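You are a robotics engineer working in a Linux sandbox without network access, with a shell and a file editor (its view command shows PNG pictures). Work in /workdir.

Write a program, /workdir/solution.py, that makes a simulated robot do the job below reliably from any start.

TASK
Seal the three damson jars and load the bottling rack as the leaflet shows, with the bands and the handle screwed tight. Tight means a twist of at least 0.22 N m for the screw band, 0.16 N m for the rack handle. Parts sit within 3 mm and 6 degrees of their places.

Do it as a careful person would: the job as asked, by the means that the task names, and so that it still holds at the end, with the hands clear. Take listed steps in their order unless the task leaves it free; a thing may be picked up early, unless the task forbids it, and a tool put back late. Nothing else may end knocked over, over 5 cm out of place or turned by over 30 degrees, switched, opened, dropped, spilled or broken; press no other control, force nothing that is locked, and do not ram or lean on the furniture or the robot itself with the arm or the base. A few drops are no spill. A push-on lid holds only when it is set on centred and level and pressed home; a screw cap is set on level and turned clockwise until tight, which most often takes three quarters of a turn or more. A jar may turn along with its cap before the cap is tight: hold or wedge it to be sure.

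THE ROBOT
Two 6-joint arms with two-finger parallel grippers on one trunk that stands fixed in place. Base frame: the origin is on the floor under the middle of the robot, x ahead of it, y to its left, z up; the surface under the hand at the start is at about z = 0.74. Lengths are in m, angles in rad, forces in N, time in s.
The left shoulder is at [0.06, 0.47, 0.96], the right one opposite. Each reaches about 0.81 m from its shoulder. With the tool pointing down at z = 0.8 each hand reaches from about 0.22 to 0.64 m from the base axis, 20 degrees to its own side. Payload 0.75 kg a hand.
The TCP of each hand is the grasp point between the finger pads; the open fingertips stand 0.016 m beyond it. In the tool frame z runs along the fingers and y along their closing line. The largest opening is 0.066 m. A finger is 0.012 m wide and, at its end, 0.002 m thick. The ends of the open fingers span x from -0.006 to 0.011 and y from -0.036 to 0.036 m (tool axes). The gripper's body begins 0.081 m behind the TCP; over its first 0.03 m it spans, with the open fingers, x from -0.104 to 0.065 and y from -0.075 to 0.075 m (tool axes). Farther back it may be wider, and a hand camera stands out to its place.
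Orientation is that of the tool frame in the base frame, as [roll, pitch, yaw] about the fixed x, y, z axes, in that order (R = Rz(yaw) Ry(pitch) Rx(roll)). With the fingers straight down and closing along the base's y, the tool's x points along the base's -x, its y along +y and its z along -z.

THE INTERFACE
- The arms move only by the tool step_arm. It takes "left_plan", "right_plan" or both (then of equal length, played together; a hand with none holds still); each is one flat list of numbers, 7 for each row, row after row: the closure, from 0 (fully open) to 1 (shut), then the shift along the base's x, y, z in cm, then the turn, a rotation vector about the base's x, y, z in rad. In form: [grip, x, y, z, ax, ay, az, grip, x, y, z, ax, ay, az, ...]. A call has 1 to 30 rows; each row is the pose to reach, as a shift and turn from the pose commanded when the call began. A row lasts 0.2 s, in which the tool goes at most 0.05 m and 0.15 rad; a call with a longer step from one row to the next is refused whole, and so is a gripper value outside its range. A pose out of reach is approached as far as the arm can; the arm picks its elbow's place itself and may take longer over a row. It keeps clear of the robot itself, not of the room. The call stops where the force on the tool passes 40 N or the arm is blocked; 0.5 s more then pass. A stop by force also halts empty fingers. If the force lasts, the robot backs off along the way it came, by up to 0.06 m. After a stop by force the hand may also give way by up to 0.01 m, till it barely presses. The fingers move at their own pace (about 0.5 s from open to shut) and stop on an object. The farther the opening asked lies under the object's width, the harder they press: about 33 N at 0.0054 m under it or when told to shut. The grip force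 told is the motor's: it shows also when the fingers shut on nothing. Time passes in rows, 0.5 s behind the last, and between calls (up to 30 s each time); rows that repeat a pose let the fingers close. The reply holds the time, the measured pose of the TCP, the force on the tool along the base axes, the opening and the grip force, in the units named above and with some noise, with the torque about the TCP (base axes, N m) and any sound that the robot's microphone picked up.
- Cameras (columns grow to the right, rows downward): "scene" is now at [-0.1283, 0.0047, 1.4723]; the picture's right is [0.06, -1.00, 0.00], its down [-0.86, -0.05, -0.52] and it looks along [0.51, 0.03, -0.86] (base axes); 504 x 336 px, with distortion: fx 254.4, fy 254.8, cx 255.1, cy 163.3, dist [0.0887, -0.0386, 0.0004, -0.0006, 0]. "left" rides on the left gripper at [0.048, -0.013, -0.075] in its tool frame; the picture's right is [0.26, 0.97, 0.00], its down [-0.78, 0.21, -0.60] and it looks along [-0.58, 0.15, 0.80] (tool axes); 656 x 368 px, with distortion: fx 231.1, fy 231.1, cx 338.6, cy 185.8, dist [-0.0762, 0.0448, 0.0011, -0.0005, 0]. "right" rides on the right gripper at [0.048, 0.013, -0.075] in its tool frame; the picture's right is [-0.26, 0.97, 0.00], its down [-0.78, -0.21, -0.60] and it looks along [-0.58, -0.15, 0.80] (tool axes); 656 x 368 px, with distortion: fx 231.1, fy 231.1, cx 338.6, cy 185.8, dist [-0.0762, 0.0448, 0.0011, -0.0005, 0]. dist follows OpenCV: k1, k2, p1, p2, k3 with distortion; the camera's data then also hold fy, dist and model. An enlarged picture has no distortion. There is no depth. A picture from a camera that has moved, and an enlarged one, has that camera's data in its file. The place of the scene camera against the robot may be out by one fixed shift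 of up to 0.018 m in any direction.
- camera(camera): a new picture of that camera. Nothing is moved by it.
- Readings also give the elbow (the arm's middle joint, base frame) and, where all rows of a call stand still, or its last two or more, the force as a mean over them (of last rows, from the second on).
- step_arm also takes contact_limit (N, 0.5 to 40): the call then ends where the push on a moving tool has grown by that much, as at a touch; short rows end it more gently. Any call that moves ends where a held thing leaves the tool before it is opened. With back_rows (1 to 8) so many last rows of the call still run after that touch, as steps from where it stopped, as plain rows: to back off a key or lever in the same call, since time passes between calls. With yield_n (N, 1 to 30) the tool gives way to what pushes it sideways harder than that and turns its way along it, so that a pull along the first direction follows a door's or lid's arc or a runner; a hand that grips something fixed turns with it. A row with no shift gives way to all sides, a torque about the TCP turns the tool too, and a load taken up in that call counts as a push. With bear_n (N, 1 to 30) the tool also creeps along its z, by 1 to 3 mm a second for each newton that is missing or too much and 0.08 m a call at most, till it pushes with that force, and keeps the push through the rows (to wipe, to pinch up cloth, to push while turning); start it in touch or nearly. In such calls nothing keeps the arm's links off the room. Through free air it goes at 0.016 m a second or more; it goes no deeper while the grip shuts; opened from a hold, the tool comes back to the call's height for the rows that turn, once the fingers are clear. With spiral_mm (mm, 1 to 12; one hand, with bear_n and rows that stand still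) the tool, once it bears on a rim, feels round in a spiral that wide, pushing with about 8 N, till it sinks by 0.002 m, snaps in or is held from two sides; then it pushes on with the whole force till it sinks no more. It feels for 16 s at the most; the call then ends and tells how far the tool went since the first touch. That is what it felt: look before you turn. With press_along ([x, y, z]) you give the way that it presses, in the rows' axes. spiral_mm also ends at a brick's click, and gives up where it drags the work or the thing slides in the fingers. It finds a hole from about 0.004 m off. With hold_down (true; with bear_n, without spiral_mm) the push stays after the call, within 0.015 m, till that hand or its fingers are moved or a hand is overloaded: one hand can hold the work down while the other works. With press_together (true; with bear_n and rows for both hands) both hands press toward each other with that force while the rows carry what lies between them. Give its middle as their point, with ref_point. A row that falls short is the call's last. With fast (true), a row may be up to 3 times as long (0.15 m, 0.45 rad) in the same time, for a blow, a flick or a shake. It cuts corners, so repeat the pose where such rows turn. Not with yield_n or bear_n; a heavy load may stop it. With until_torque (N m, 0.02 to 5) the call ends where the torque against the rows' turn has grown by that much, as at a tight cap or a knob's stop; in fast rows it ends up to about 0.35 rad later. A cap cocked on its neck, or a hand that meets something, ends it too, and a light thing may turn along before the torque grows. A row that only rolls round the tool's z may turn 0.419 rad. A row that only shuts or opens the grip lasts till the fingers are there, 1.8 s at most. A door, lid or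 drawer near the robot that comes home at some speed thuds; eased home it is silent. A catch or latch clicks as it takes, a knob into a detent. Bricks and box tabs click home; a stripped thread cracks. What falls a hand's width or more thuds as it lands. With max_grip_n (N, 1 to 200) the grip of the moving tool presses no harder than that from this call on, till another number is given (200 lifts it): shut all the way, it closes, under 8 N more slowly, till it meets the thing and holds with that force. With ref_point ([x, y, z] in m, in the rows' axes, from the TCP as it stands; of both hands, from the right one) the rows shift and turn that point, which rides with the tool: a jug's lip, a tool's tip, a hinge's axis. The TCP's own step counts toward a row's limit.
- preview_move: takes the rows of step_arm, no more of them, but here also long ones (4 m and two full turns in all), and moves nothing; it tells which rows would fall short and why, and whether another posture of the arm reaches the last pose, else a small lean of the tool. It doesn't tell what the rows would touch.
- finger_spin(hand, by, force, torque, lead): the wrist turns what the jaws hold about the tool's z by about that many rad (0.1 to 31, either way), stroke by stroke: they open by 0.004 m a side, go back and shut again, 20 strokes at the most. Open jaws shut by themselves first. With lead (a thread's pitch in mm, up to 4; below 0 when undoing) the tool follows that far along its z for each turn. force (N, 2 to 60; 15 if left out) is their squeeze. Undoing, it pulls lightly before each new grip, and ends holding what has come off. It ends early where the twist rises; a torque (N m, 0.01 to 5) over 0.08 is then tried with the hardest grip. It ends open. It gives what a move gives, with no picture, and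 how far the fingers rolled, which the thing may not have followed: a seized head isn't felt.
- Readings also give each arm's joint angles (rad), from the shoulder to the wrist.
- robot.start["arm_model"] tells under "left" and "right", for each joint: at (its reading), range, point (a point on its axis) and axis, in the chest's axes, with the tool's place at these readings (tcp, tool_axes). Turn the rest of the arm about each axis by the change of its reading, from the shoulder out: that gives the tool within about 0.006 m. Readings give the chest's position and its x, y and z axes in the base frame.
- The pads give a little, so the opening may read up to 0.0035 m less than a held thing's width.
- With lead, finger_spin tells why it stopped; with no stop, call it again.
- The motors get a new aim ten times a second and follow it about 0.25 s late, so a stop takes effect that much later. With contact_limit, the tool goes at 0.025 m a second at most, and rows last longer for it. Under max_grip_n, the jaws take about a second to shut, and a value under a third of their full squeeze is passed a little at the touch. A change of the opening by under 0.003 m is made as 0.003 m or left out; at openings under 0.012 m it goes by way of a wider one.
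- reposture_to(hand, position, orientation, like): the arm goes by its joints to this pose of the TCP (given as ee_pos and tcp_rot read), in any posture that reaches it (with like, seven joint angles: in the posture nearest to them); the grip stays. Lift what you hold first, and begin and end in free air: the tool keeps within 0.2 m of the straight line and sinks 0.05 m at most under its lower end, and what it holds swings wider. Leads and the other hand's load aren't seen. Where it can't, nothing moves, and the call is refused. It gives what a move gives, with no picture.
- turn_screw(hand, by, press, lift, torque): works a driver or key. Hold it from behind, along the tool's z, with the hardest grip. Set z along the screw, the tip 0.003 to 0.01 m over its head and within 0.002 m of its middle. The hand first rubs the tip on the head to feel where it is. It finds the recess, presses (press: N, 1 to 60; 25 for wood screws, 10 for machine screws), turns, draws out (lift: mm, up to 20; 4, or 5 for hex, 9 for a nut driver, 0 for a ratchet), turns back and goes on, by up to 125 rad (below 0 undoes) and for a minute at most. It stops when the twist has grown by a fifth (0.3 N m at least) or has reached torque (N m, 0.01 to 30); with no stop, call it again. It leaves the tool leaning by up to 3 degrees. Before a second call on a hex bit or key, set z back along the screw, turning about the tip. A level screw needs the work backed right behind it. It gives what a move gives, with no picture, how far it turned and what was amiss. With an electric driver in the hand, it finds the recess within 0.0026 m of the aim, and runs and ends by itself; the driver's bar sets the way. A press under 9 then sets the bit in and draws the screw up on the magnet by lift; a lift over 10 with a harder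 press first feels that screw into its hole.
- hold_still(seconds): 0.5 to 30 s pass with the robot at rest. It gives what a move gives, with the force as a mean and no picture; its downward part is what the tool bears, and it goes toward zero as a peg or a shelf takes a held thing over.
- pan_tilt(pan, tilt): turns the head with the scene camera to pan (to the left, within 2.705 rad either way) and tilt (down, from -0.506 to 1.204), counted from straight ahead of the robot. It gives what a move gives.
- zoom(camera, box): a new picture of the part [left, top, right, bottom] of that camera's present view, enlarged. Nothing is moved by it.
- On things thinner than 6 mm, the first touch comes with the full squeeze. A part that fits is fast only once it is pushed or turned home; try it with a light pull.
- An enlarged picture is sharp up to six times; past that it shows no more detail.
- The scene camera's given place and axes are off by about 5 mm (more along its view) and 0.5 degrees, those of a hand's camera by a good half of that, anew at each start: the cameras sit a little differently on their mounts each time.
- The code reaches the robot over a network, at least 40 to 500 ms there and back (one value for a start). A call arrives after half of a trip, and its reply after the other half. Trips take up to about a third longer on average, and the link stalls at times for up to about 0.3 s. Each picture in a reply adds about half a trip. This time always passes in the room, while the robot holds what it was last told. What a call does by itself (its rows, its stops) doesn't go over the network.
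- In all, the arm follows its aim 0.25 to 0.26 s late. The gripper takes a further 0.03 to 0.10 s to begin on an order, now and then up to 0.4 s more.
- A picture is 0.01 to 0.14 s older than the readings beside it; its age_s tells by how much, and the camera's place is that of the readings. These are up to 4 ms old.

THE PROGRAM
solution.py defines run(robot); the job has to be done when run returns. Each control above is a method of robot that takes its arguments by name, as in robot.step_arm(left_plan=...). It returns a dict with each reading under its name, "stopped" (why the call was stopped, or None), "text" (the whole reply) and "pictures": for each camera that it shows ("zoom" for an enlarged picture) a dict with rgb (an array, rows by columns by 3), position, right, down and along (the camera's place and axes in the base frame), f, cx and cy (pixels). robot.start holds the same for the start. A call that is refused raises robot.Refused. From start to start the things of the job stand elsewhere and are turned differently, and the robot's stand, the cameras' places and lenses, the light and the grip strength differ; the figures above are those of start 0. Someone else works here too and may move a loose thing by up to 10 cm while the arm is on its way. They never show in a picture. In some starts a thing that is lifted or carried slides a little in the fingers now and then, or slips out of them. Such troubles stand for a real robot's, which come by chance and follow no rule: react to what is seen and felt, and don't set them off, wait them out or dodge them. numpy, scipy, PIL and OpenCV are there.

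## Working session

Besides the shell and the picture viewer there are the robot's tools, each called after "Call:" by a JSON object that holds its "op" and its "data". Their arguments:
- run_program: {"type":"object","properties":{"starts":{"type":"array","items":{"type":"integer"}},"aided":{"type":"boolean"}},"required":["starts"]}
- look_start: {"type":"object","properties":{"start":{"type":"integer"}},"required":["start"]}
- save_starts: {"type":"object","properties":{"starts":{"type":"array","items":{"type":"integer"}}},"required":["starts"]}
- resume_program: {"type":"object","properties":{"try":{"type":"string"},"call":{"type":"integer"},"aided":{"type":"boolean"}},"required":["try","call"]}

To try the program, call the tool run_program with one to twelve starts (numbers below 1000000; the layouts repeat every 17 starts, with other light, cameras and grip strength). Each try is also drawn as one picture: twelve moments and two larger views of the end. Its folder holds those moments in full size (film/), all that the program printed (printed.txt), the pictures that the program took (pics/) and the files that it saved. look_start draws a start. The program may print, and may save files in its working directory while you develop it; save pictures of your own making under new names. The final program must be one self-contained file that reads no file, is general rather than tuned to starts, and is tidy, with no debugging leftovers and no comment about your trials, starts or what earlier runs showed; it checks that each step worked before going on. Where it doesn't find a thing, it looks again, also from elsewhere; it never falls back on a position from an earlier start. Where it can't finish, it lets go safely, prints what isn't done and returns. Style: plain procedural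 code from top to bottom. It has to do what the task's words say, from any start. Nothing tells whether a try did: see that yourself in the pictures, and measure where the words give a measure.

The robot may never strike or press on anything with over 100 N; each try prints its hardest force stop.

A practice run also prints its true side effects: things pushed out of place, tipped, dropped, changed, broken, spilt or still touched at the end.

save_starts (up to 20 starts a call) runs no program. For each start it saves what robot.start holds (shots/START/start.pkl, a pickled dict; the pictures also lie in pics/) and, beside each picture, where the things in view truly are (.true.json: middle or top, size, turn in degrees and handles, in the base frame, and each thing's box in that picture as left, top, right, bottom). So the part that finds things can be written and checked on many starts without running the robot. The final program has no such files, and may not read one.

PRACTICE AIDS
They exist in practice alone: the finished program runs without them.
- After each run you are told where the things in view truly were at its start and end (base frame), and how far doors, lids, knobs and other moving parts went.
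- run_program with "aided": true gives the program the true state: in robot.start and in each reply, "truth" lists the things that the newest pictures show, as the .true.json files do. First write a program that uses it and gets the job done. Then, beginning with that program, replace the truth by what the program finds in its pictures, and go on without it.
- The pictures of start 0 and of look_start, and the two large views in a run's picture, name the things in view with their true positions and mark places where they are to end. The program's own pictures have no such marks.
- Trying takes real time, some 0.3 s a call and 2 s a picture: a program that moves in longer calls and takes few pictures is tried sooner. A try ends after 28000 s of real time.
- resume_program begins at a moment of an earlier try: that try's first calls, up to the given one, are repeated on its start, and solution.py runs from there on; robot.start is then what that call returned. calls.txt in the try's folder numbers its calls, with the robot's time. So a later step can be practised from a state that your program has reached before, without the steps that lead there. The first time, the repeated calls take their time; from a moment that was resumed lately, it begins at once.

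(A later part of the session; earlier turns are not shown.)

```bash
cd /workdir && cat src/e_space.py src/f_look.py src/g_cups.py
```

```text
# ---------------------------------------------------------------- free space

PAD = 0.0023  # the middle of the fingertips lies this far along the tool's x
TIP = 0.016
DECK = (np.array([-0.1, 0.0, 0.7]), EYE), np.array([0.272, 0.8, 0.135])
WALL = (np.array([0.4, -0.82, 1.0]), EYE), np.array([1.0, 0.2, 1.0])
PARK = np.array([0.0, -0.28, 1.85, 0.0, 1.57, 0.0])


def finger_section(back, width, side):
    """The corners of a finger's cross-section this far (mm) behind its tip, in the tool's frame."""
    return [(x / 1e3, side * (width / 2 + y / 1e3), TIP - back / 1e3)
            for x in (-2.6 - 0.385 * back, 7.1 + 0.25 * back) for y in (0.1 * back, min(1.7 + 0.5 * back, 27))]


def hand_spheres(width):
    """Spheres (x, y, z, radius in the tool's frame) that cover the gripper, its camera and the wrist."""
    spheres = []
    for side in (-1, 1):
        for back in (0, 4, 9, 15, 22, 30, 39, 49, 60, 72):
            a, b, c, d = np.array(finger_section(back, width, side))
            spheres += [(*p, 0.0) for p in (a, b, c, d, (a + c) / 2, (b + d) / 2)]
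    body = [(0, y, -85, 23) for y in (-56, -28, 0, 28, 56)] + [(52, y, -82, 17) for y in (-14, 14)]
    body += [(30, 0, -95, 22), (-50, 0, -110, 29), (-80, 0, -112, 31)] + [(0, 0, z, 38) for z in (-120, -160, -200)]
    return np.vstack([spheres, np.array(body) / 1e3])


def part_spheres(kind):
    """Points over a part's outside, as spheres of no size in its own frame."""
    rims = [r * heading(a) + z * UP for _, _, _, r, z0, z1, _ in SHAPE[kind]
            for z in np.linspace(z0, z1, int((z1 - z0) / 0.015) + 2)
            for a in np.linspace(0, 2 * np.pi, 12 if r > 0.01 else 4, endpoint=False)]
    return np.column_stack([rims, np.zeros(len(rims))])


def carried(pose, spheres):
    return np.column_stack([pose[0] + spheres[:, :3] @ pose[1].T, spheres[:, 3]])


def gap_to_part(spheres, kind, pose):
    """The least distance from the spheres to a part; below zero they are in it."""
    P = (spheres[:, :3] - pose[0]) @ pose[1]
    x, y, r_in, r_out, z0, z1 = np.array([t[:6] for t in SHAPE[kind]]).T[:, :, None]
    r = np.hypot(P[:, 0] - x, P[:, 1] - y)
    dr, dz = np.maximum(r - r_out, np.where(r_in > 0.01, r_in - r, -1)), np.maximum(z0 - P[:, 2], P[:, 2] - z1)
    outside = np.hypot(np.maximum(dr, 0), np.maximum(dz, 0))
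    return float((outside + np.minimum(np.maximum(dr, dz), 0) - spheres[:, 3]).min())


def gap_to_box(spheres, pose, half):
    d = np.abs((spheres[:, :3] - pose[0]) @ pose[1]) - half
    return float((np.linalg.norm(np.maximum(d, 0), axis=1) + np.minimum(d.max(1), 0) - spheres[:, 3]).min())


def gap_to_boxes(spheres, *names):
    return min([1.0] + [gap_to_box(spheres, *box) for name in names for box in WORLD["boxes"].get(name, ())])


def gap(spheres, skip=(), enough=0.03):
    """The least distance, up to enough, from the spheres to the things on the table and the room around it."""
    low, high = spheres[:, :3].min(0) - 0.04 - enough, spheres[:, :3].max(0) + 0.04 + enough
    gaps = [enough, gap_to_box(spheres, *DECK) - 0.01, gap_to_box(spheres, *WALL), gap_to_boxes(spheres, *WORLD["boxes"])]
    for part in WORLD["parts"]:
        p = part["pose"][0]
        if not part.get("hand") and not any(part is other for other in skip):
            if (p > low - SIZE[part["kind"]]).all() and (p < high + SIZE[part["kind"]]).all():
                gaps.append(gap_to_part(spheres, part["kind"], part["pose"]))
    return min(gaps)


def headroom(spheres):
    return float((spheres[:, 2] - spheres[:, 3]).min()) - TABLE


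def arm_spheres(hand, q, tool_spheres):
    """Spheres over the forearm and all that the tool carries, at readings q."""
    elbow, wrist = chain(hand, q)[3][2:4]
    forearm = [(*(elbow + share * (wrist - elbow)), 0.04) for share in (0.0, 0.25, 0.5, 0.75)]
    return np.vstack([carried(tool_pose(hand, q), tool_spheres), forearm])


def tool_spheres(hand):
    """The gripper as it is, with the part it holds."""
    spheres, part = hand_spheres(ARM[hand]["width"]), ARM[hand]["held"]
    return spheres if part is None else np.vstack([spheres, carried(part["grip"], part_spheres(part["kind"]))])


def raised(hand, q, height):
    """Joint angles that lift the tool straight up, or where that is out of reach, by the shoulder."""
    pose = tool_pose(hand, q)
    higher = joints_for(hand, shifted(pose, height * UP))
    if higher is not None and np.abs(higher - q).max() < 0.8:
        return higher
    return q - np.array([0, height / max(0.25, norm((pose[0] - SHOULDER[hand])[:2])), 0, 0, 0, 0])


def upright(hand, q):
    """Joint angles like q at which a jar in the hand is upright."""
    part = ARM[hand]["held"]
    if part is None or part["kind"] != "jar":
        return q
    p, R = tool_pose(hand, q)
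    level = joints_for(hand, (p, swing(R @ part["grip"][1][:, 2], UP) @ R))
    return level if level is not None and np.abs(level - q).max() < 1.0 else q


def joint_path(hand, stations):
    """Steps of a row's length from one set of joint angles to the next."""
    path = []
    for a, b in zip(stations, stations[1:]):
        n = int(max(norm(forward(hand, b)[0] - forward(hand, a)[0]) / 0.03, np.abs(b - a).max() / 0.12)) + 1
        path += [upright(hand, a + (b - a) * (i + 1) / n) for i in range(n)]
    return path


def climb(hand, q, level):
    """Joint angles from q straight up, step by step, till the tool is at this level over the table."""
    way = [q]
    while tool_pose(hand, way[-1])[0][2] < TABLE + level and len(way) < 16:
        way.append(raised(hand, way[-1], 0.025))
    return way


def travel(hand, goal):
    """Take the arm to joint angles goal, over whatever stands in the way."""
    if ARM[hand]["lost"]:
        recover_command(hand)
    start, spheres, best = ARM[hand]["q"], tool_spheres(hand), (-np.inf, None)

    def room(q):
        around = arm_spheres(hand, q, spheres)
        return min(gap(around), headroom(around))

    ends = [(tool_pose(hand, q)[0], min(room(q), 0.02) - 0.002) for q in (start, goal)]
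    for level in (0.0, 0.06, 0.1, 0.14, 0.18, 0.22, 0.26, 0.3, 0.34):
        up, down = climb(hand, start, level), climb(hand, goal, level)[::-1]
        path = joint_path(hand, up + up[1:][-1:] + down[:-1][:1] + down)
        rooms = np.array([room(q) for q in path])
        needs = [min([0.02] + [need + 0.3 * norm((tool_pose(hand, q)[0] - p)[:2]) for p, need in ends]) for q in path]
        spare = (rooms - needs).min()
        if spare > best[0] and rooms.min() > min(ends[0][1], ends[1][1], 0.006) - 0.003:
            best = spare, path
        if spare >= 0:
            break
    if best[1] is None:
        raise RuntimeError(f"no free way for the {hand} arm")
    drive(hand, best[1])


def park(hand):
    goal = upright(hand, PARK)
    if np.abs(ARM[hand]["q"] - goal).max() > 0.1:
        travel(hand, goal)


# ---------------------------------------------------------------- looking with the hands' cameras

SIGHT = unit([-0.25, 0.0, 0.97])  # a line of sight, in the tool's axes, that passes well clear of the fingers


def hand_view(hand, points=None):
    """A picture from a hand's camera, enlarged to the points if any, with the camera's true pose and the fingers masked."""
    arm = ARM[hand]
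    if points is None:
        view = read_view(order("camera", camera=hand)["pictures"][hand])
    else:
        box = zoom_box(dict(arm["lens"], pose=camera_pose(hand, arm["q"])), points)
        view = read_view(order("zoom", camera=hand, box=box)["pictures"]["zoom"])
    q = inverse(hand, compose(view["pose"], invert(arm["mount"])))
    arm["q"] = view["q"] = q if q is not None and np.abs(q - arm["q"]).max() < 0.05 else arm["q"]
    view.update(pose=camera_pose(hand, view["q"]), tool=tool_pose(hand, view["q"]), hand=hand)
    mask_fingers(view, arm["width"])
    return view


def zoom_box(lens, points):
    """The part of a camera's picture, of the same proportions, that holds the points."""
    whole = np.array(lens["rgb"].shape[1::-1], float)
    pixels = np.clip(project(lens, points), 0, whole)
    half = whole / 2 * np.clip((np.ptp(pixels, axis=0) / whole).max(), 0.2, 1)
    centre = np.clip((pixels.min(0) + pixels.max(0)) / 2, half, whole - half)
    return np.r_[centre - half, centre + half].round().tolist()


def surroundings(kind, pose, margin):
    """Points around a part, a margin away from it."""
    points = carried(pose, part_spheres(kind))[:, :3]
    return np.vstack([points + margin * d for d in np.vstack([EYE, -EYE])])


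def mask_fingers(view, width):
    mask = np.zeros(view["mask"].shape, np.uint8)
    p, R = view["tool"]
    for side in (-1, 1):
        for near, far in ((0, 15), (15, 30), (30, 44), (44, 52), (52, 64), (64, 75)):
            corners = np.array(finger_section(near, width, side) + finger_section(far, width, side))
            corners[:, 0] *= np.where(corners[:, 2] < -0.03, 1.15, 1)
            pixels = np.clip(project(view, p + corners @ R.T), -4000, 4000).astype(np.int32)
            cv2.fillConvexPoly(mask, cv2.convexHull(pixels), 1)
    rim = int(0.006 * view["fx"]) + 2
    view["mask"] = cv2.dilate(mask, np.ones((2 * rim + 1, 2 * rim + 1), np.uint8)) > 0


def finger_edges(width):
    """Points on the fingers' outlines near their tips, with tangents and outward directions, in the tool's frame."""
    rows = []
    for s in (-1, 1):
        front, back = np.array([0.0071, s * width / 2, TIP]), np.array([-0.0026, s * width / 2, TIP])
        for start, along, outward, n in ((front, back - front, (0, -s, 1), 8),
                                         (front + [0, s * 0.0017, 0], (0.0042, s * 0.0079, -0.0196), (1, s, 1), 12),
                                         (back, (-0.0101, s * 0.0028, -0.0264), (-1, -s, 0), 12)):
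            rows += [np.r_[start + np.array(along) * (i + 1) / (n + 1), unit(along), unit(outward)] for i in range(n)]
    return np.split(np.array(rows), 3, axis=1)


def calibrate_fingers(hand, views):
    """Find where the open fingers lie from the camera, which sits a little off its given place."""
    arm, centre = ARM[hand], TIP * UP
    P, tangent, outward = finger_edges(arm["width"])
    views = [dict(view, pose=arm["mount"], mask=np.zeros_like(view["mask"])) for view in views]

    def edges_at(motion):
        p, R = moved((np.zeros(3), EYE), centre, motion)
        return [(view, -np.ones(3) / 3, p + P @ R.T) + image_edges(view, p + P @ R.T, tangent @ R.T, outward @ R.T)
                for view in views]

    fit = refine(edges_at, centre, [0.004] * 3 + [0.004] * 3, np.zeros(6), 0.006)
    if fit["good"] < 0.5:
        raise RuntimeError(f"the {hand} fingers are not seen")
    arm["fingers"] = compose(invert(arm["mount"]), moved((np.zeros(3), EYE), centre, fit["motion"]))


def viewpoints(hand, target, distance, height, tries=200):
    """Joint angles from which a hand's camera sees the target at this distance, the gripper staying this high."""
    random, found, spheres = np.random.default_rng(0), [], tool_spheres(hand)
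    outward = np.arctan2(*(target - SHOULDER[hand])[1::-1])
    for veer, lean, spin in random.uniform([-0.7, -0.5, -1.6], [0.7, 0.8, 1.6], (tries, 3)):
        R = rz(outward + veer) @ ry(-lean) @ rz(spin) @ DOWN
        q = joints_for(hand, (target - R @ (distance * SIGHT + ARM[hand]["mount"][0]), R), 0.06)
        if q is not None:
            around = arm_spheres(hand, q, spheres)
            if headroom(around) > height and gap(around) > 0.025:
                found.append(q)
    return found


def rack_sighting(hand, view, search):
    """The rack's pose in the camera's frame, with the weights (a 6 by 6 root of information) of its errors; or None."""
    fit = align([view], [("rack", WORLD["rack"]["pose"])], [0.03] * 3 + [0.08] * 3, search, reach=0.003,
                roll=0.1 if search > 0.02 else 0.0)
    if fit["good"] < 0.4 or fit["count"] < 80:
        return None
    axes = np.kron(np.eye(2), view["pose"][1])
    scatter = np.linalg.inv(axes.T @ fit["info"] @ axes + np.eye(6)) + np.diag([0.0003 ** 2] * 3 + [0.002 ** 2] * 3)
    return hand, view["q"], compose(invert(view["pose"]), fit["pose"]), np.linalg.cholesky(np.linalg.inv(scatter)).T


def solve_errors(sightings):
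    """The arms' errors and the rack's place that explain all sightings best."""
    p, R = WORLD["rack"]["pose"]

    def unpack(x):
        errors = {hand: x[3 + 24 * i:27 + 24 * i] * ERROR_SPREAD for i, hand in enumerate(SIDE)}
        return errors, (p + [0.03 * x[0], 0.03 * x[1], 0], rz(0.2 * x[2]) @ R)

    def misses(x):
        (errors, rack), out = unpack(x), [x]
        for hand, q, seen, weights in sightings:
            expected = compose(invert(camera_pose(hand, q, errors[hand])), rack)
            out.append(weights @ np.r_[middle("rack", expected) - middle("rack", seen),
                                       cv2.Rodrigues(expected[1] @ seen[1].T)[0].ravel()])
        return np.concatenate(out)

    start = np.concatenate([np.zeros(3)] + [ARM[hand]["errors"] / ERROR_SPREAD for hand in SIDE])
    best = least_squares(misses, start, max_nfev=4)
    best = least_squares(misses, best.x, loss="soft_l1", f_scale=2.0, max_nfev=6)
    errors, WORLD["rack"]["pose"] = unpack(best.x)
    for hand in SIDE:
        ARM[hand]["errors"] = errors[hand]
    return np.abs(best.fun[51:]).reshape(-1, 6).mean(1)


def calibrate_arm(hand, sightings):
    """Look at the rack from postures far apart and learn where the arm's camera and fingers truly are."""
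    target, views, visited = middle("rack", WORLD["rack"]["pose"]), [], []
    choices = viewpoints(hand, target, 0.29, 0.14) + viewpoints(hand, target, 0.23, 0.125)
    for _ in range(min(12, len(choices))):
        seen = sum(sighting[0] == hand for sighting in sightings)
        if seen == 7:
            break
        if seen:
            q = max(choices, key=lambda q: min(norm((q - other) * [3, 2, 2, 1, 1.5, 0.6]) for other in visited))
        else:
            q = sorted(choices, key=lambda q: abs(q[3]) + abs(q[5]) - q[4])[len(visited)]
        visited.append(q)
        travel(hand, q)
        view = hand_view(hand)
        views.append(view)
        if len(views) <= 3:
            calibrate_fingers(hand, views)
            view["tool"] = tool_pose(hand, view["q"])
            mask_fingers(view, ARM[hand]["width"])
        sighting = rack_sighting(hand, view, 0.05 if seen < 3 else 0.02)
        if sighting:
            sightings.append(sighting)
            solve_errors(sightings)
    if sum(sighting[0] == hand for sighting in sightings) < 4:
        raise RuntimeError(f"the {hand} camera does not find the rack")
    park(hand)


def table_grid(step, height=0.0):
    """Points over the part of the table that the arms can work on."""
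    x, y = np.meshgrid(np.arange(0.19, 0.77, step), np.arange(-0.6, 0.69, step))
    return np.dstack([x, y, np.full_like(x, TABLE + height)])


def joined_view(camera, lens, points, times):
    """Enlarged pictures of all the points, put together into one; lens is a plain picture from that camera."""
    whole, pixels = np.array(lens["rgb"].shape[1::-1], float), project(lens, points)
    pixels = pixels[((pixels > 0) & (pixels < whole)).all(1)]
    size, low, high = whole / times, pixels.min(0), pixels.max(0)
    counts, tiles = np.ceil((high - low) / (size - 5)).astype(int), []
    for cell in np.ndindex(*counts):
        corner = np.clip((low + high - size) / 2 + (cell - (counts - 1) / 2) * (size - 5), 0, whole - size)
        if ((pixels > corner + 3) & (pixels < corner + size - 3)).all(1).any():
            tiles.append(order("zoom", camera=camera, box=np.r_[corner, corner + size].tolist())["pictures"]["zoom"])
    f = times * lens["fx"]
    spans = [(np.array([[0, 0], tile["rgb"].shape[1::-1]]) - [tile["cx"], tile["cy"]]) * f / tile["f"] for tile in tiles]
    centre = -np.min(spans, axis=(0, 1))
    cols, rows = (np.max(spans, axis=(0, 1)) + centre).astype(int)
    rgb, filled = np.zeros((rows, cols, 3), np.uint8), np.zeros((rows, cols), bool)
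    for tile, span in zip(tiles, spans):
        warp = np.column_stack([np.eye(2) * f / tile["f"], span[0] + centre])
        inside = cv2.warpAffine(np.ones(tile["rgb"].shape[:2], np.float32), warp, (cols, rows)) > 0.999
        laid, shared = cv2.warpAffine(np.asarray(tile["rgb"]), warp, (cols, rows)), inside & filled
        gain = (rgb[shared].sum(0) + 1.0) / (laid[shared].sum(0) + 1.0)
        rgb[inside] = np.minimum(gain * laid[inside], 255)
        filled |= inside
    view = read_view(dict(tiles[-1], rgb=rgb, f=f, fy=f, cx=centre[0], cy=centre[1]))
    view["mask"] = cv2.dilate(np.uint8(~filled), np.ones((9, 9), np.uint8)) > 0
    return view


def scene_view():
    """The whole table, enlarged, from the head."""
    for hand in SIDE:
        park(hand)
    lens = read_view(order("camera", camera="scene")["pictures"]["scene"])
    return joined_view("scene", lens, np.vstack([*table_grid(0.02), *table_grid(0.02, 0.11)]), 5)


# ---------------------------------------------------------------- the places in the rack

STEPS = ("jar", "ring", "lid", "band", "handle", "thermometer")
FLAT = ("ring", "lid", "band")
LONG = ("handle", "thermometer")
PLACES = CUPS + [np.zeros(3)]
# What a part sits on, how high over that part's foot, how deep it goes over or into it, and how far it screws down.
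BASE = {"jar": "rack", "ring": "jar", "lid": "ring", "band": "lid", "handle": "rack", "thermometer": "handle"}
SEAT = {"jar": 0.004, "ring": 0.084, "lid": 0.0028, "band": -0.0062, "handle": 0.024, "thermometer": 0.05}
DEPTH = {"jar": 0.022, "ring": 0.008, "lid": 0.0055, "band": 0.017, "handle": 0.01, "thermometer": 0.085}
THREAD = {"band": 0.0048, "handle": 0.0035}


def loose(*kinds):
    return [part for part in WORLD["parts"] if not part.get("done") and (part["kind"] in kinds or not kinds)]


def stack(place):
    """The parts that are in a cup (0, 1, 2) or on the stud (3), from the bottom up."""
    return sorted((part for part in WORLD["parts"] if part.get("place") == place), key=lambda part: STEPS.index(part["kind"]))


def open_places(kind):
    """The places that are ready for a part of this kind."""
    places, below = ((3,), LONG.index(kind)) if kind in LONG else ((0, 1, 2), STEPS.index(kind))
    return [place for place in places if len(stack(place)) == below]


def base_of(kind, place):
    return WORLD["rack"] if BASE[kind] == "rack" else next(part for part in stack(place) if part["kind"] == BASE[kind])


def seat_of(kind, place):
    """The pose in which a part is put in a place."""
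    p, R = base_of(kind, place)["pose"]
    return p + R @ (SEAT[kind] * UP + (PLACES[place] if BASE[kind] == "rack" else 0)), EYE


def levelled(pose):
    return np.r_[pose[0][:2], TABLE], rz(np.arctan2(pose[1][1, 0], pose[1][0, 0]))


def move_rack(pose):
    """Take the rack to have this pose, and all that is in it to be in its place."""
    WORLD["rack"]["pose"] = pose
    for place in range(len(PLACES)):
        for part in stack(place):
            sunk = THREAD[part["kind"]] if part.get("tight") else 0.0
            part["pose"] = seat_of(part["kind"], place)[0] - sunk * UP, pose[1]


def forget(part):
    WORLD["parts"] = [other for other in WORLD["parts"] if other is not part]


def others_than(*skip):
    """Kind and pose of the parts that are not in a hand, but for these."""
    return [(part["kind"], part["pose"]) for part in WORLD["parts"]
            if not part.get("hand") and not any(part is other for other in skip)]
```

```bash
cd /workdir && cat src/h_plan.py
```

```text
# ---------------------------------------------------------------- choosing grips

STROKE_STEP = np.pi / 24
REGRIP_COST = 5.0
UPRIGHT = (0, 12, -12, 24, -24, 35, -35, 45, -45, 55)
LYING = (0, 10, 20, 30, 35, -35, 45, -45, 55, -55, 65, -65, 78, -78, 90, -90, 110, -110)
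# Where a part is held: height on it (mm), width there (mm), how far off its axis (mm), how far behind the fingertips
# (mm), a cost, and the angles (degrees) between the tool and the part's axis.
HOLDS = {
    "jar": [(79, 53, 0, 7, 0, UPRIGHT)],
    "ring": [(1.2, 5, 23.5, 4.4, 0, UPRIGHT), (1.2, 5, -23.5, 4.4, 0, UPRIGHT)],
    "lid": [(5, 52, 0, 4.2, 0, UPRIGHT)],
    "band": [(15, 60, 0, 8, 0, UPRIGHT)],
    "handle": [(117, 34, 0, 7, 0, LYING), (83, 15, 0, 4, 1, (70, -70, 90, -90, 110, -110))],
    "thermometer": [(91.5, 42, 0, 7, 0, LYING), (66, 4.5, 0, 5, 1, (70, -70, 90, -90, 110, -110, 128, -128, 136, -136)),
                    (45, 4.5, 0, 6, 1, (150, -150, 165, -165))],
}
# The angles between which the hand's camera sees both a part and the seat that it goes into.
SEAT_LEAN = {"jar": (-46, 36), "handle": (-1, 21), "thermometer": (-1, 36)}


def pad_point(up, below):
    """The middle of the finger's face where it stands this far above its lowest corner, up being a tool direction."""
    rim = np.array([finger_section(back, 0, 1)[corner] for back, corner in ((40, 0), (0, 0), (0, 2), (40, 2))])
    heights = rim @ up - (rim @ up).min() - below
    cuts = [a + (b - a) * p / (p - q) for a, b, p, q in zip(rim, rim[1:], heights, heights[1:]) if p * q < 0]
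    return np.mean(cuts, axis=0) * [1, 0, 1]


def grips(kind):
    """The ways to hold a part; "pose" is the part's pose in the tool's frame."""
    found = []
    for height, width, aside, back, cost, leans in HOLDS[kind]:
        for lean in np.radians(leans):
            R = (ry(-lean) @ DOWN).T
            pad = np.array([PAD - 0.07e-3 * back, 0, TIP - back / 1e3])
            if kind in ("ring", "lid"):
                pad = pad_point(R[:, 2], back / 1e3)
            found.append({"pose": (pad - R @ [0, aside / 1e3, height / 1e3], R), "pad": pad, "lean": lean,
                          "cost": cost + 0.15 * (lean < 0) + 2 * max(0, -lean - 0.25) * (kind in FLAT),
                          "width": width / 1e3, "opening": min(MAX_OPENING, (width + (8 if width < 20 else 16)) / 1e3)})
    return found


def way_out(tool):
    """The direction in which open fingers come and go."""
    return unit(UP - tool[1][:, 2])


def posture_cost(q):
    """Stretched, twisted and nearly singular postures are less exact."""
    limits = np.exp(-(np.minimum(q - JOINT_MIN, JOINT_MAX - q)) / 0.12).sum()
    return float(limits + 2 * np.exp((JOINT_MIN[2] - q[2]) / 0.3) + 0.25 * q[3] ** 2 + 0.02 * q[5] ** 2)


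def tool_at(pose, grip, spin):
    return compose((pose[0], pose[1] @ rz(spin)), invert(grip["pose"]))


def stance_cost(hand, tool, spheres, skip, bound=np.inf, rise=0.02):
    """How awkward it is to have the tool there and to come and go; infinite where it cannot be done."""
    askew = 6 * tool[1][2, 1] ** 2
    q = joints_for(hand, tool, 0.02) if tool[1][2, 2] < -0.4 and askew < bound else None
    if q is None or posture_cost(q) + askew > bound:
        return np.inf
    around = arm_spheres(hand, q, spheres)
    solid = around[around[:, 3] > 0]
    room = min(gap(around, skip, 0.015), gap(solid, skip, 0.02) - 0.004, headroom(solid) - 0.004)
    out = joints_for(hand, shifted(tool, 0.035 * way_out(tool)), 0.02)
    up = joints_for(hand, shifted(tool, rise * UP), 0.02)
    if room < 0.001 or headroom(around) < -0.004 or out is None or up is None or np.abs(up - q).max() > 1:
        return np.inf
    for share in (0.5, 1):
        room = min(room, gap(around + np.r_[0.035 * share * way_out(tool), 0], skip, 0.015))
    cost = max(posture_cost(q), posture_cost(up)) + 2.5 * np.exp(-room / 0.004) + askew
    cost += 300 * max(0.0, -headroom(around))
    return cost if room > 0.001 else np.inf


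def spins(pose):
    """Turns about a part's axis that are worth trying; the first has the jaws level."""
    axis = pose[1][:, 2]
    if abs(axis[2]) > 0.985:
        return np.arange(24) * np.pi / 12
    level = pose[1].T @ cross(UP, axis)
    first = np.arctan2(level[1], level[0]) - np.pi / 2
    return [first + half + off for off in (0, 0.2, -0.2, 0.35, -0.35, 0.5, -0.5, 0.6, -0.6) for half in (0, np.pi)]


def best_stance(hand, pose, grip, skip, rise=0.02):
    """The cost and tool pose of the best way to have the jaws round a part that has this pose."""
    spheres, best = hand_spheres(grip["opening"]), (np.inf, None)
    for spin in spins(pose):
        tool = tool_at(pose, grip, spin)
        cost = stance_cost(hand, tool, spheres, skip, best[0], rise)
        if cost < best[0]:
            best = cost, tool
    return best


def stances(kind, pose, skip, rise=0.02):
    """For each hand and grip (by its number) that can be had at this pose, the cost."""
    found = {}
    for hand in SIDE:
        if norm((pose[0] - SHOULDER[hand])[:2]) < 0.8 + HEIGHT[kind]:
            for number, grip in enumerate(grips(kind)):
                cost, tool = best_stance(hand, pose, grip, skip, rise)
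                if tool is not None:
                    cost += grip["cost"] + WORLD["mishaps"].count((kind, hand, number))
                    found[hand, number] = cost + 1.5 * (1 + tool[1][2, 2])
    return found


def best_stroke(hand, pose, grip, skip):
    """Tool poses, a step apart, along the longest clockwise turn of a part that this grip can make."""
    spheres, run, best = hand_spheres(grip["opening"]), [], []
    tools = [tool_at(pose, grip, -i * STROKE_STEP) for i in range(round(2 * np.pi / STROKE_STEP))]
    free = [stance_cost(hand, tool, spheres, skip, 3.0) < np.inf for tool in tools]
    for tool, usable in zip(2 * tools, 2 * free):
        if not usable or run and np.abs(joints_for(hand, tool) - joints_for(hand, run[-1])).max() > 3 * STROKE_STEP:
            run = []
        run = run + [tool] if usable else []
        best = max(best, run, key=len)
    return best


# ---------------------------------------------------------------- choosing the next move

def lying_on(part):
    """The loose parts that lie over this one."""
    def covered(a, b):
        eye = a["pose"][0] + 50 * UP
        p, R = b["pose"]
        return hidden(R.T @ (eye - p), (outline(a["kind"], a["pose"], eye, 0.002)[0] - p) @ R, SHAPE[b["kind"]]).sum()

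    return [other for other in loose() if other is not part and covered(part, other) > covered(other, part)]


def resting_poses(part):
    """Poses in which a part can be put down on the bare table: some for each arm and some for both."""
    kind, table = part["kind"], WORLD["table"]
    spots = [p for p in table_grid(0.02).reshape(-1, 3) if cv2.pointPolygonTest(table, p[:2].tolist(), True) > 0.02]
    room = np.array([gap(np.r_[p + 0.008 * UP, 0][None], [part], 0.1) for p in spots])
    far = np.array([[norm((p - SHOULDER[hand])[:2]) for hand in SIDE] for p in spots])
    chosen, poses = [], []
    for awkward in 2 * [np.abs(far[:, 0] - 0.43), np.abs(far[:, 1] - 0.43), far.max(1), 2 * far.max(1)]:
        fresh = np.array([all(norm(p - other) > 0.07 for other in chosen) for p in spots])
        chosen.append(spots[np.argmax(np.minimum(room, SIZE[kind] + 0.04) - 0.2 * awkward + fresh + (room > 0.04))])
    tilts = {"handle": (0, 88.3), "thermometer": (78, 90, 180)}.get(kind, (0,))
    for spot, tilt in itertools.product(chosen, np.radians(tilts)):
        for a in np.arange(8 if np.sin(tilt) > 0.5 else 1) * np.pi / 4:
            R = rz(a) @ ry(tilt)
            pose = np.r_[(spot - 0.7 * HEIGHT[kind] * R[:, 2])[:2], resting(kind, R)], R
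            spheres = carried(pose, part_spheres(kind))
            if gap(spheres, [part]) > 0.012 and cv2.pointPolygonTest(table, pose[0][:2].tolist(), True) > 0:
                poses.append(pose)
    return poses


def detour(part, starts, goals):
    """The cheapest way to a grip among goals by putting the part down once or twice.

    Gives its cost, and the first move: hand and grip number, and the pose to put it down in.
    """
    stops = [(pose, with_full_rack(stances, part["kind"], pose, [part])) for pose in resting_poses(part)]
    held, best = {key: (cost, key, None) for key, cost in starts.items()}, (np.inf, None, None)
    for _ in range(2):
        before, held = held, {}
        for pose, here in stops:
            shared = [key for key in here if key in before]
            if shared:
                key = min(shared, key=lambda key: before[key][0] + here[key])
                cost, first, stop = before[key]
                cramped = 60 * (0.03 - gap(carried(pose, part_spheres(part["kind"])), [part]))
                for then in here:
                    total = cost + here[key] + here[then] + cramped + REGRIP_COST
                    if total < held.get(then, (np.inf,))[0]:
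                        held[then] = total, first, stop or pose
        for key in set(held) & set(goals):
            if held[key][0] + goals[key] < best[0]:
                best = (held[key][0] + goals[key],) + held[key][1:]
    return best


def seat_stances(kind, place, part):
    """The costs of the grips that can seat a part."""
    found = stances(kind, seat_of(kind, place), [part] + stack(place), DEPTH[kind] + 0.015)
    leans, (least, most) = [np.degrees(grip["lean"]) for grip in grips(kind)], SEAT_LEAN.get(kind, (-90, 90))
    return {key: cost * (3 if kind == "handle" else 1.5) for key, cost in found.items() if least < leans[key[1]] < most}


def clearing_move(part, depth=0):
    """The move (part, hand and grip, pose) that puts a part, or first what is in its way, aside."""
    starts = stances(part["kind"], part["pose"], [part])
    if lying_on(part) or not starts:
        return unblocking_move(part, depth)
    _, key, pose = detour(part, starts, {(hand, n): 0.5 * grip["cost"] + 2 * abs(abs(grip["lean"]) - 0.8) for hand in SIDE
                                         for n, grip in enumerate(grips(part["kind"]))})
    if key is None:
        raise RuntimeError(f"the {part['kind']} cannot be put aside")
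    return part, key, pose


def unblocking_move(part, depth=0):
    """The move that takes away what lies on a part or keeps the fingers from it."""
    spheres = carried(part["pose"], part_spheres(part["kind"]))
    near = [other for other in loose() if other is not part and gap_to_part(spheres, other["kind"], other["pose"]) < 0.12]
    freeing = [some for n in (1, 2) for some in itertools.combinations(near, n)
               if not lying_on(part) and stances(part["kind"], part["pose"], [part, *some])]
    if depth > 2 or not freeing and not lying_on(part):
        raise RuntimeError(f"the {part['kind']} cannot be reached")
    return clearing_move((lying_on(part) or freeing[0])[0], depth + 1)


def with_full_rack(function, *arguments):
    """The function's result as it would be with a jar in each cup."""
    parts = WORLD["parts"]
    WORLD["parts"] = parts + [{"kind": "jar", "pose": shifted(seat_of("jar", place), 0.006 * UP), "done": True}
                              for place in open_places("jar")]
    result = function(*arguments)
    WORLD["parts"] = parts
    return result


def in_the_way(part, kind):
    """Whether a part has to go before those of this kind are loaded: it lies on the rack, or jars would shut it in."""
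    lowered = carried(shifted(part["pose"], -0.004 * UP), part_spheres(part["kind"]))
    if any(other.get("done") and gap_to_part(lowered, other["kind"], other["pose"]) < 0 for other in WORLD["parts"]):
        return True
    arguments = part["kind"], part["pose"], [part]
    return part["kind"] != kind == "jar" and not with_full_rack(stances, *arguments) and bool(stances(*arguments))


def next_move(kind):
    """What to do next for a part of this kind: the part, the hand and grip, and a place's number or a pose to go to."""
    parts, places = loose(kind), open_places(kind)
    for other in loose():
        if in_the_way(other, kind):
            return clearing_move(other)
    if not parts:
        raise RuntimeError(f"no {kind} is found")
    starts = [{} if lying_on(part) else stances(kind, part["pose"], [part]) for part in parts]
    goals = [seat_stances(kind, place, parts[0]) for place in places]
    direct = {(i, j): min([(start[key] + goal[key], key) for key in start if key in goal] + [(3 * REGRIP_COST, ())])
              for i, start in enumerate(starts) for j, goal in enumerate(goals)}
    pairings = [list(zip(some, order_)) for some in itertools.permutations(range(len(parts)), min(len(parts), len(places)))
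                for order_ in itertools.permutations(range(len(places)), len(some))]
    pairs = min(pairings, key=lambda pairs: sum(direct[pair][0] for pair in pairs))
    i, j = max(pairs, key=lambda pair: (bool(starts[pair[0]]), min(goals[pair[1]].values(), default=0)))
    if not starts[i]:
        return unblocking_move(parts[i])
    cost, key = direct[i, j]
    if cost > 2 * REGRIP_COST:
        longer, first, pose = detour(parts[i], starts[i], goals[j])
        if longer < cost or not key:
            if first is None:
                raise RuntimeError(f"no way is found to bring the {kind} to its place")
            return parts[i], first, pose
    return parts[i], key, places[j]
```

```bash
cd /workdir && cat src/i_hands.py
```

```text
# ---------------------------------------------------------------- taking and setting down

SQUEEZE = {"ring": 12, "lid": 25}
WEIGHT = {"jar": 2.7, "handle": 0.8}
LEAST_FIT = {"jar": 0.38, "ring": 0.45, "lid": 0.45, "band": 0.45, "handle": 0.55, "thermometer": 0.42, "rack": 0.55}


def covers_of(part):
    """All parts but this one, where they now are."""
    return [(other["kind"], compose(tool_pose(other["hand"]), other["grip"]) if other.get("hand") else other["pose"])
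            for other in WORLD["parts"] if other is not part]


def refit(view, part, search, spread, reach=0.001, sway=0.0):
    """Find a part again near where it is thought to be; tells whether it is there.

    With sway (rad), it is also tried leaning by that much.
    """
    kind, pose, covers = part["kind"], part["pose"], covers_of(part)
    fit = align([view], [(kind, pose)], spread, search, covers, reach)
    if sway and fit["good"] < 0.8:
        leaning = polish([view], kind, pose, search, sway, covers)
        fit = leaning if leaning["good"] > fit["good"] + 0.1 else fit
    if fit["good"] < LEAST_FIT[kind] or fit["count"] < 40:
        return False
    part["pose"] = fit["pose"]
    return True


def see_rack(view):
    """Find the rack again, and with it all that it holds; tells whether it is seen."""
    rack = WORLD["rack"]
    before, rack["pose"] = rack["pose"], levelled(rack["pose"])
    if refit(view, rack, 0.012, [0.004, 0.004, 0.0015, 0.004, 0.004, 0.02], 0.0007):
        move_rack(rack["pose"])
        return True
    rack["pose"] = before
    return False


def in_sight(hand, q, kind, pose, near, reach=0.05):
    """The share of a part's edges within reach of a point that a hand's camera would see at readings q."""
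    arm = ARM[hand]
    view = dict(arm["lens"], pose=camera_pose(hand, q), tool=tool_pose(hand, q), mask=np.zeros(arm["lens"]["rgb"].shape[:2], bool))
    mask_fingers(view, arm["width"])
    held = [(arm["held"]["kind"], compose(view["tool"], arm["held"]["grip"]))] if arm["held"] else []
    covers = [other for other in others_than() if other[1] is not pose]
    every, (P, pixels, _) = seen_edges(view, kind, pose)[0], seen_edges(view, kind, pose, held + covers)
    seen = P[in_view(view, pixels, 12)]
    return (np.linalg.norm(seen - near, axis=1) < reach).sum() / ((np.linalg.norm(every - near, axis=1) < reach).sum() + 1)


def look_from(hand, tool, rises, part, near, reach=0.05):
    """Take the tool over a pose, by one of the rises, to where its camera has the best view of a part near a point."""
    spheres, choices, steps = tool_spheres(hand), [], np.linspace(-1.2e3, 1.2e3, 7) * reach
    for offset in lattice(steps, steps, 1e3 * np.array(rises)):
        q = joints_for(hand, shifted(tool, offset), 0.02)
        room = gap(arm_spheres(hand, q, spheres), (), 0.016) if q is not None and norm(offset[:2]) < 1.3 * reach else 0
        if room > 0.008:
            steep = unit(camera_pose(hand, q)[0] - near)[2]
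            choices.append((in_sight(hand, q, part["kind"], part["pose"], near, reach) + 0.5 * min(steep, 0.85)
                            - 0.1 * norm(offset) / reach - 0.05 * posture_cost(q) + 15 * room, q))
    if not choices:
        raise RuntimeError(f"the {hand} arm cannot get over the {part['kind']}")
    travel(hand, max(choices, key=lambda choice: choice[0])[1])


def stance(hand, pose, grip, skip, rise=0.02):
    tool = best_stance(hand, pose, grip, skip, rise)[1]
    if tool is None:
        raise RuntimeError(f"the {hand} hand has no room there")
    return tool


def facing(pose, grip, tool):
    """The tool pose for this grip on a part that is turned most nearly like tool."""
    R = pose[1].T @ tool[1] @ grip["pose"][1]
    return tool_at(pose, grip, np.arctan2(R[1, 0] - R[0, 1], R[0, 0] + R[1, 1]))


def holds(hand, grip):
    """Whether the jaws have stopped at the width of this grip."""
    return max(0.0015, grip["width"] - 0.005) < ARM[hand]["width"] < grip["width"] + 0.003


def close_in(hand, tool, pad):
    """Bring the open jaws straight in from close by; gives how far off they end, in units of what is to be expected."""
    settle(hand, shifted(tool, 0.02 * way_out(tool)), pad, [0.0015, 0.0015, 0.003, 0.03], 3)
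    glide(hand, shifted(tool, 0.002 * UP), 0.005, free=False)
    return settle(hand, tool, pad, [0.0015, 0.0015, 0.001, 0.03], 5)


def reach_round(hand, part, grip, tool):
    """Look at a part from close by and bring the open jaws round it, the tool being turned about like tool."""
    kind = part["kind"]
    sway = 0.06 if kind in TILTS or part["pose"][1][2, 2] < 0.998 else 0.01
    spread = [0.01, 0.01, 0.004 if part.get("done") else 0.002, sway, sway, sway]
    park(OTHER[hand])
    set_jaws(hand, grip["opening"])
    for tolerance in (4, 8):
        for distance, search in ((0.06, 0.02), (0.022, 0.004)):
            q = joints_for(hand, shifted(tool, distance * way_out(tool)))
            travel(hand, reachable(hand, shifted(tool, 0.035 * way_out(tool))) if q is None else q)
            if not refit(hand_view(hand, surroundings(kind, part["pose"], search + 0.003)), part, search, spread):
                if not part.get("done"):
                    forget(part)
                raise RuntimeError(f"the {kind} is not where it was")
            tool = facing(part["pose"], grip, tool)
        if close_in(hand, tool, grip["pad"]) < tolerance:
            return
        glide(hand, shifted(tool, 0.03 * way_out(tool)), 0.007, free=False)
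    raise RuntimeError(f"the fingers do not get round the {kind}")


def grasp(hand, part, grip, tool, force):
    """Shut the jaws on a part; gives the tool's pose just before they shut."""
    reach_round(hand, part, grip, tool)
    tool = tool_pose(hand)
    set_jaws(hand, 0, force)
    if not holds(hand, grip):
        raise RuntimeError(f"the jaws have missed the {part['kind']}")
    return tool


def lift(hand):
    """Raise the held part straight up till it is free of what it was in or round."""
    arm = ARM[hand]
    kind, pose = arm["held"]["kind"], compose(tool_pose(hand), arm["held"]["grip"])
    points = np.vstack([carried(other[1], part_spheres(other[0])) for other in others_than()])[:, :3]
    near = points[np.linalg.norm((points - middle(kind, pose))[:, :2], axis=1) < RADIUS[kind] + 0.005]
    height = max(0.04, near[:, 2].max(initial=0) - TABLE - headroom(carried(pose, part_spheres(kind))) + 0.015)
    drive(hand, [raised(hand, arm["q"], z) for z in np.r_[0.003, 0.008, np.arange(0.015, height, 0.012), height]])


def take(hand, part, grip):
    """Grip a part and lift it; the jaws have centred it between them."""
    arm, kind = ARM[hand], part["kind"]
    tool = grasp(hand, part, grip, stance(hand, part["pose"], grip, [part]), SQUEEZE.get(kind, 200))
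    p, R = compose(invert(tool), part["pose"])
    centre = p + R[:, 2] * ((grip["pad"] - p) @ R[:, 2])
    square = swing(R[:, 2], R[:, 2] * [1, 0, 1])
    part["grip"] = centre * [1, 0, 1] + grip["pose"][0] * [0, 1, 0] + square @ (p - centre), square @ R
    part["hold"], part["hand"], arm["held"], arm["weight"] = grip, hand, part, WEIGHT.get(kind, 0.2)
    lift(hand)


def see_foot(view):
    """Learn from a close picture of a long part's foot how it has swung between the fingers."""
    part = ARM[view["hand"]]["held"]
    kind, pose, covers = part["kind"], compose(view["tool"], part["grip"]), covers_of(part)
    pad = view["tool"][0] + view["tool"][1] @ part["hold"]["pad"]
    fit = refine(lambda motion: [(view, None) + seen_edges(view, kind, moved(pose, pad, motion), covers)],
                 pad, [0.0001] * 3 + [0.01] * 3, np.zeros(6), 0.0008)
    part["grip"] = compose(invert(view["tool"]), moved(pose, pad, fit["motion"]))


def see_held(view):
    """Learn how the held part has slid, and swung about the jaws' closing line; tells whether it is seen."""
    part, (p, R) = ARM[view["hand"]]["held"], view["tool"]
    kind, pose, covers = part["kind"], compose(view["tool"], part["grip"]), covers_of(part)
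    if kind == "jar":
        best = align([view], [(kind, pose)], [0.001] * 3 + [0.02] * 3, 0.0, covers)
    else:
        best = {"good": -1.0}
        for swung in (0.0, 0.15, -0.15, 0.3, -0.3, 0.45, -0.45):
            trial = moved(pose, p + R @ part["hold"]["pad"], np.r_[0, 0, 0, swung * R[:, 1]])
            fit = align([view], [(kind, trial)], [0.003] * 3 + [0.06] * 3, 0.007, covers, 0.002)
            best = fit if fit["good"] > best["good"] + 0.07 else best
            if best["good"] > 0.65:
                break
    seen = best["good"] > LEAST_FIT[kind] and best["count"] >= 40
    part["pose"] = best["pose"] if seen else pose
    part["grip"] = compose(invert(view["tool"]), part["pose"])
    return seen


def check_grip(hand, points=(), needed=True):
    """See how the part lies in the fingers, in a picture that also shows the points; gives that picture."""
    part = ARM[hand]["held"]
    view = hand_view(hand, np.vstack([surroundings(part["kind"], compose(tool_pose(hand), part["grip"]), 0.01), *points]))
    if not holds(hand, part["hold"]):
        raise RuntimeError(f"the {part['kind']} has slipped")
    if not see_held(view) and needed and part["kind"] != "jar":
        raise RuntimeError(f"the {part['kind']} is not in the fingers as it was")
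    return view


def tool_for(hand, pose, like, skip):
    """The tool pose, turned about like this one if it can be, that brings the held part to a pose; or None."""
    part = ARM[hand]["held"]
    grip = dict(part["hold"], pose=part["grip"])
    tool = facing(pose, grip, like)
    if joints_for(hand, tool, 0.01) is not None and angle(tool[1][:, 2], like[1][:, 2]) < 0.15:
        return tool
    return best_stance(hand, pose, grip, skip)[1]


def height_over(hand, pose):
    return compose(tool_pose(hand), ARM[hand]["held"]["grip"])[0][2] - pose[0][2]


def let_go(hand, opening):
    """Stop pressing, open the jaws and draw them away."""
    arm, tool = ARM[hand], tool_pose(hand)
    if arm["held"]:
        arm["held"].update(pose=compose(tool, arm["held"]["grip"]), hand=None)
    arm["held"], arm["weight"] = None, 0.0
    drive(hand, [arm["q"]], free=False)
    set_jaws(hand, opening)
    glide(hand, shifted(tool, 0.035 * way_out(tool)), 0.007)


def put_down(hand, pose):
    """Lay the held part on the table, and see how it has come to rest."""
    part = ARM[hand]["held"]
    tool = stance(hand, pose, part["hold"], [part])
    travel(hand, raised(hand, reachable(hand, tool), 0.05))
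    check_grip(hand, needed=False)
    tool = tool_for(hand, pose, tool, [part]) or tool
    tool = shifted(tool, -headroom(carried(compose(tool, part["grip"]), part_spheres(part["kind"]))) * UP)
    glide(hand, shifted(tool, 0.008 * UP))
    glide(hand, shifted(tool, -0.001 * UP), 0.002, free=False)
    let_go(hand, part["hold"]["opening"])
    view = hand_view(hand, surroundings(part["kind"], part["pose"], 0.02))
    if not refit(view, part, 0.006, [0.005] * 3 + [0.08] * 3) and not inspect(part):
        forget(part)
        raise RuntimeError(f"the {part['kind']} has not stayed where it was put")


def back_off():
    """After something went wrong: get the hands clear, keeping hold of what is still in them."""
    for hand, arm in ARM.items():
        if arm["held"] and not holds(hand, arm["held"]["hold"]):
            forget(arm["held"])
            arm["held"], arm["weight"] = None, 0.0
        if not arm["held"] and arm["closure"] == 1:
            set_jaws(hand, arm["width"] + 0.012)
        if arm["lost"]:
            recover_command(hand)
        if arm["held"]:
            lift(hand)
        elif tool_pose(hand)[0][2] < TABLE + 0.2:
            drive(hand, [raised(hand, arm["q"], z) for z in (0.01, 0.025, 0.045)])
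```

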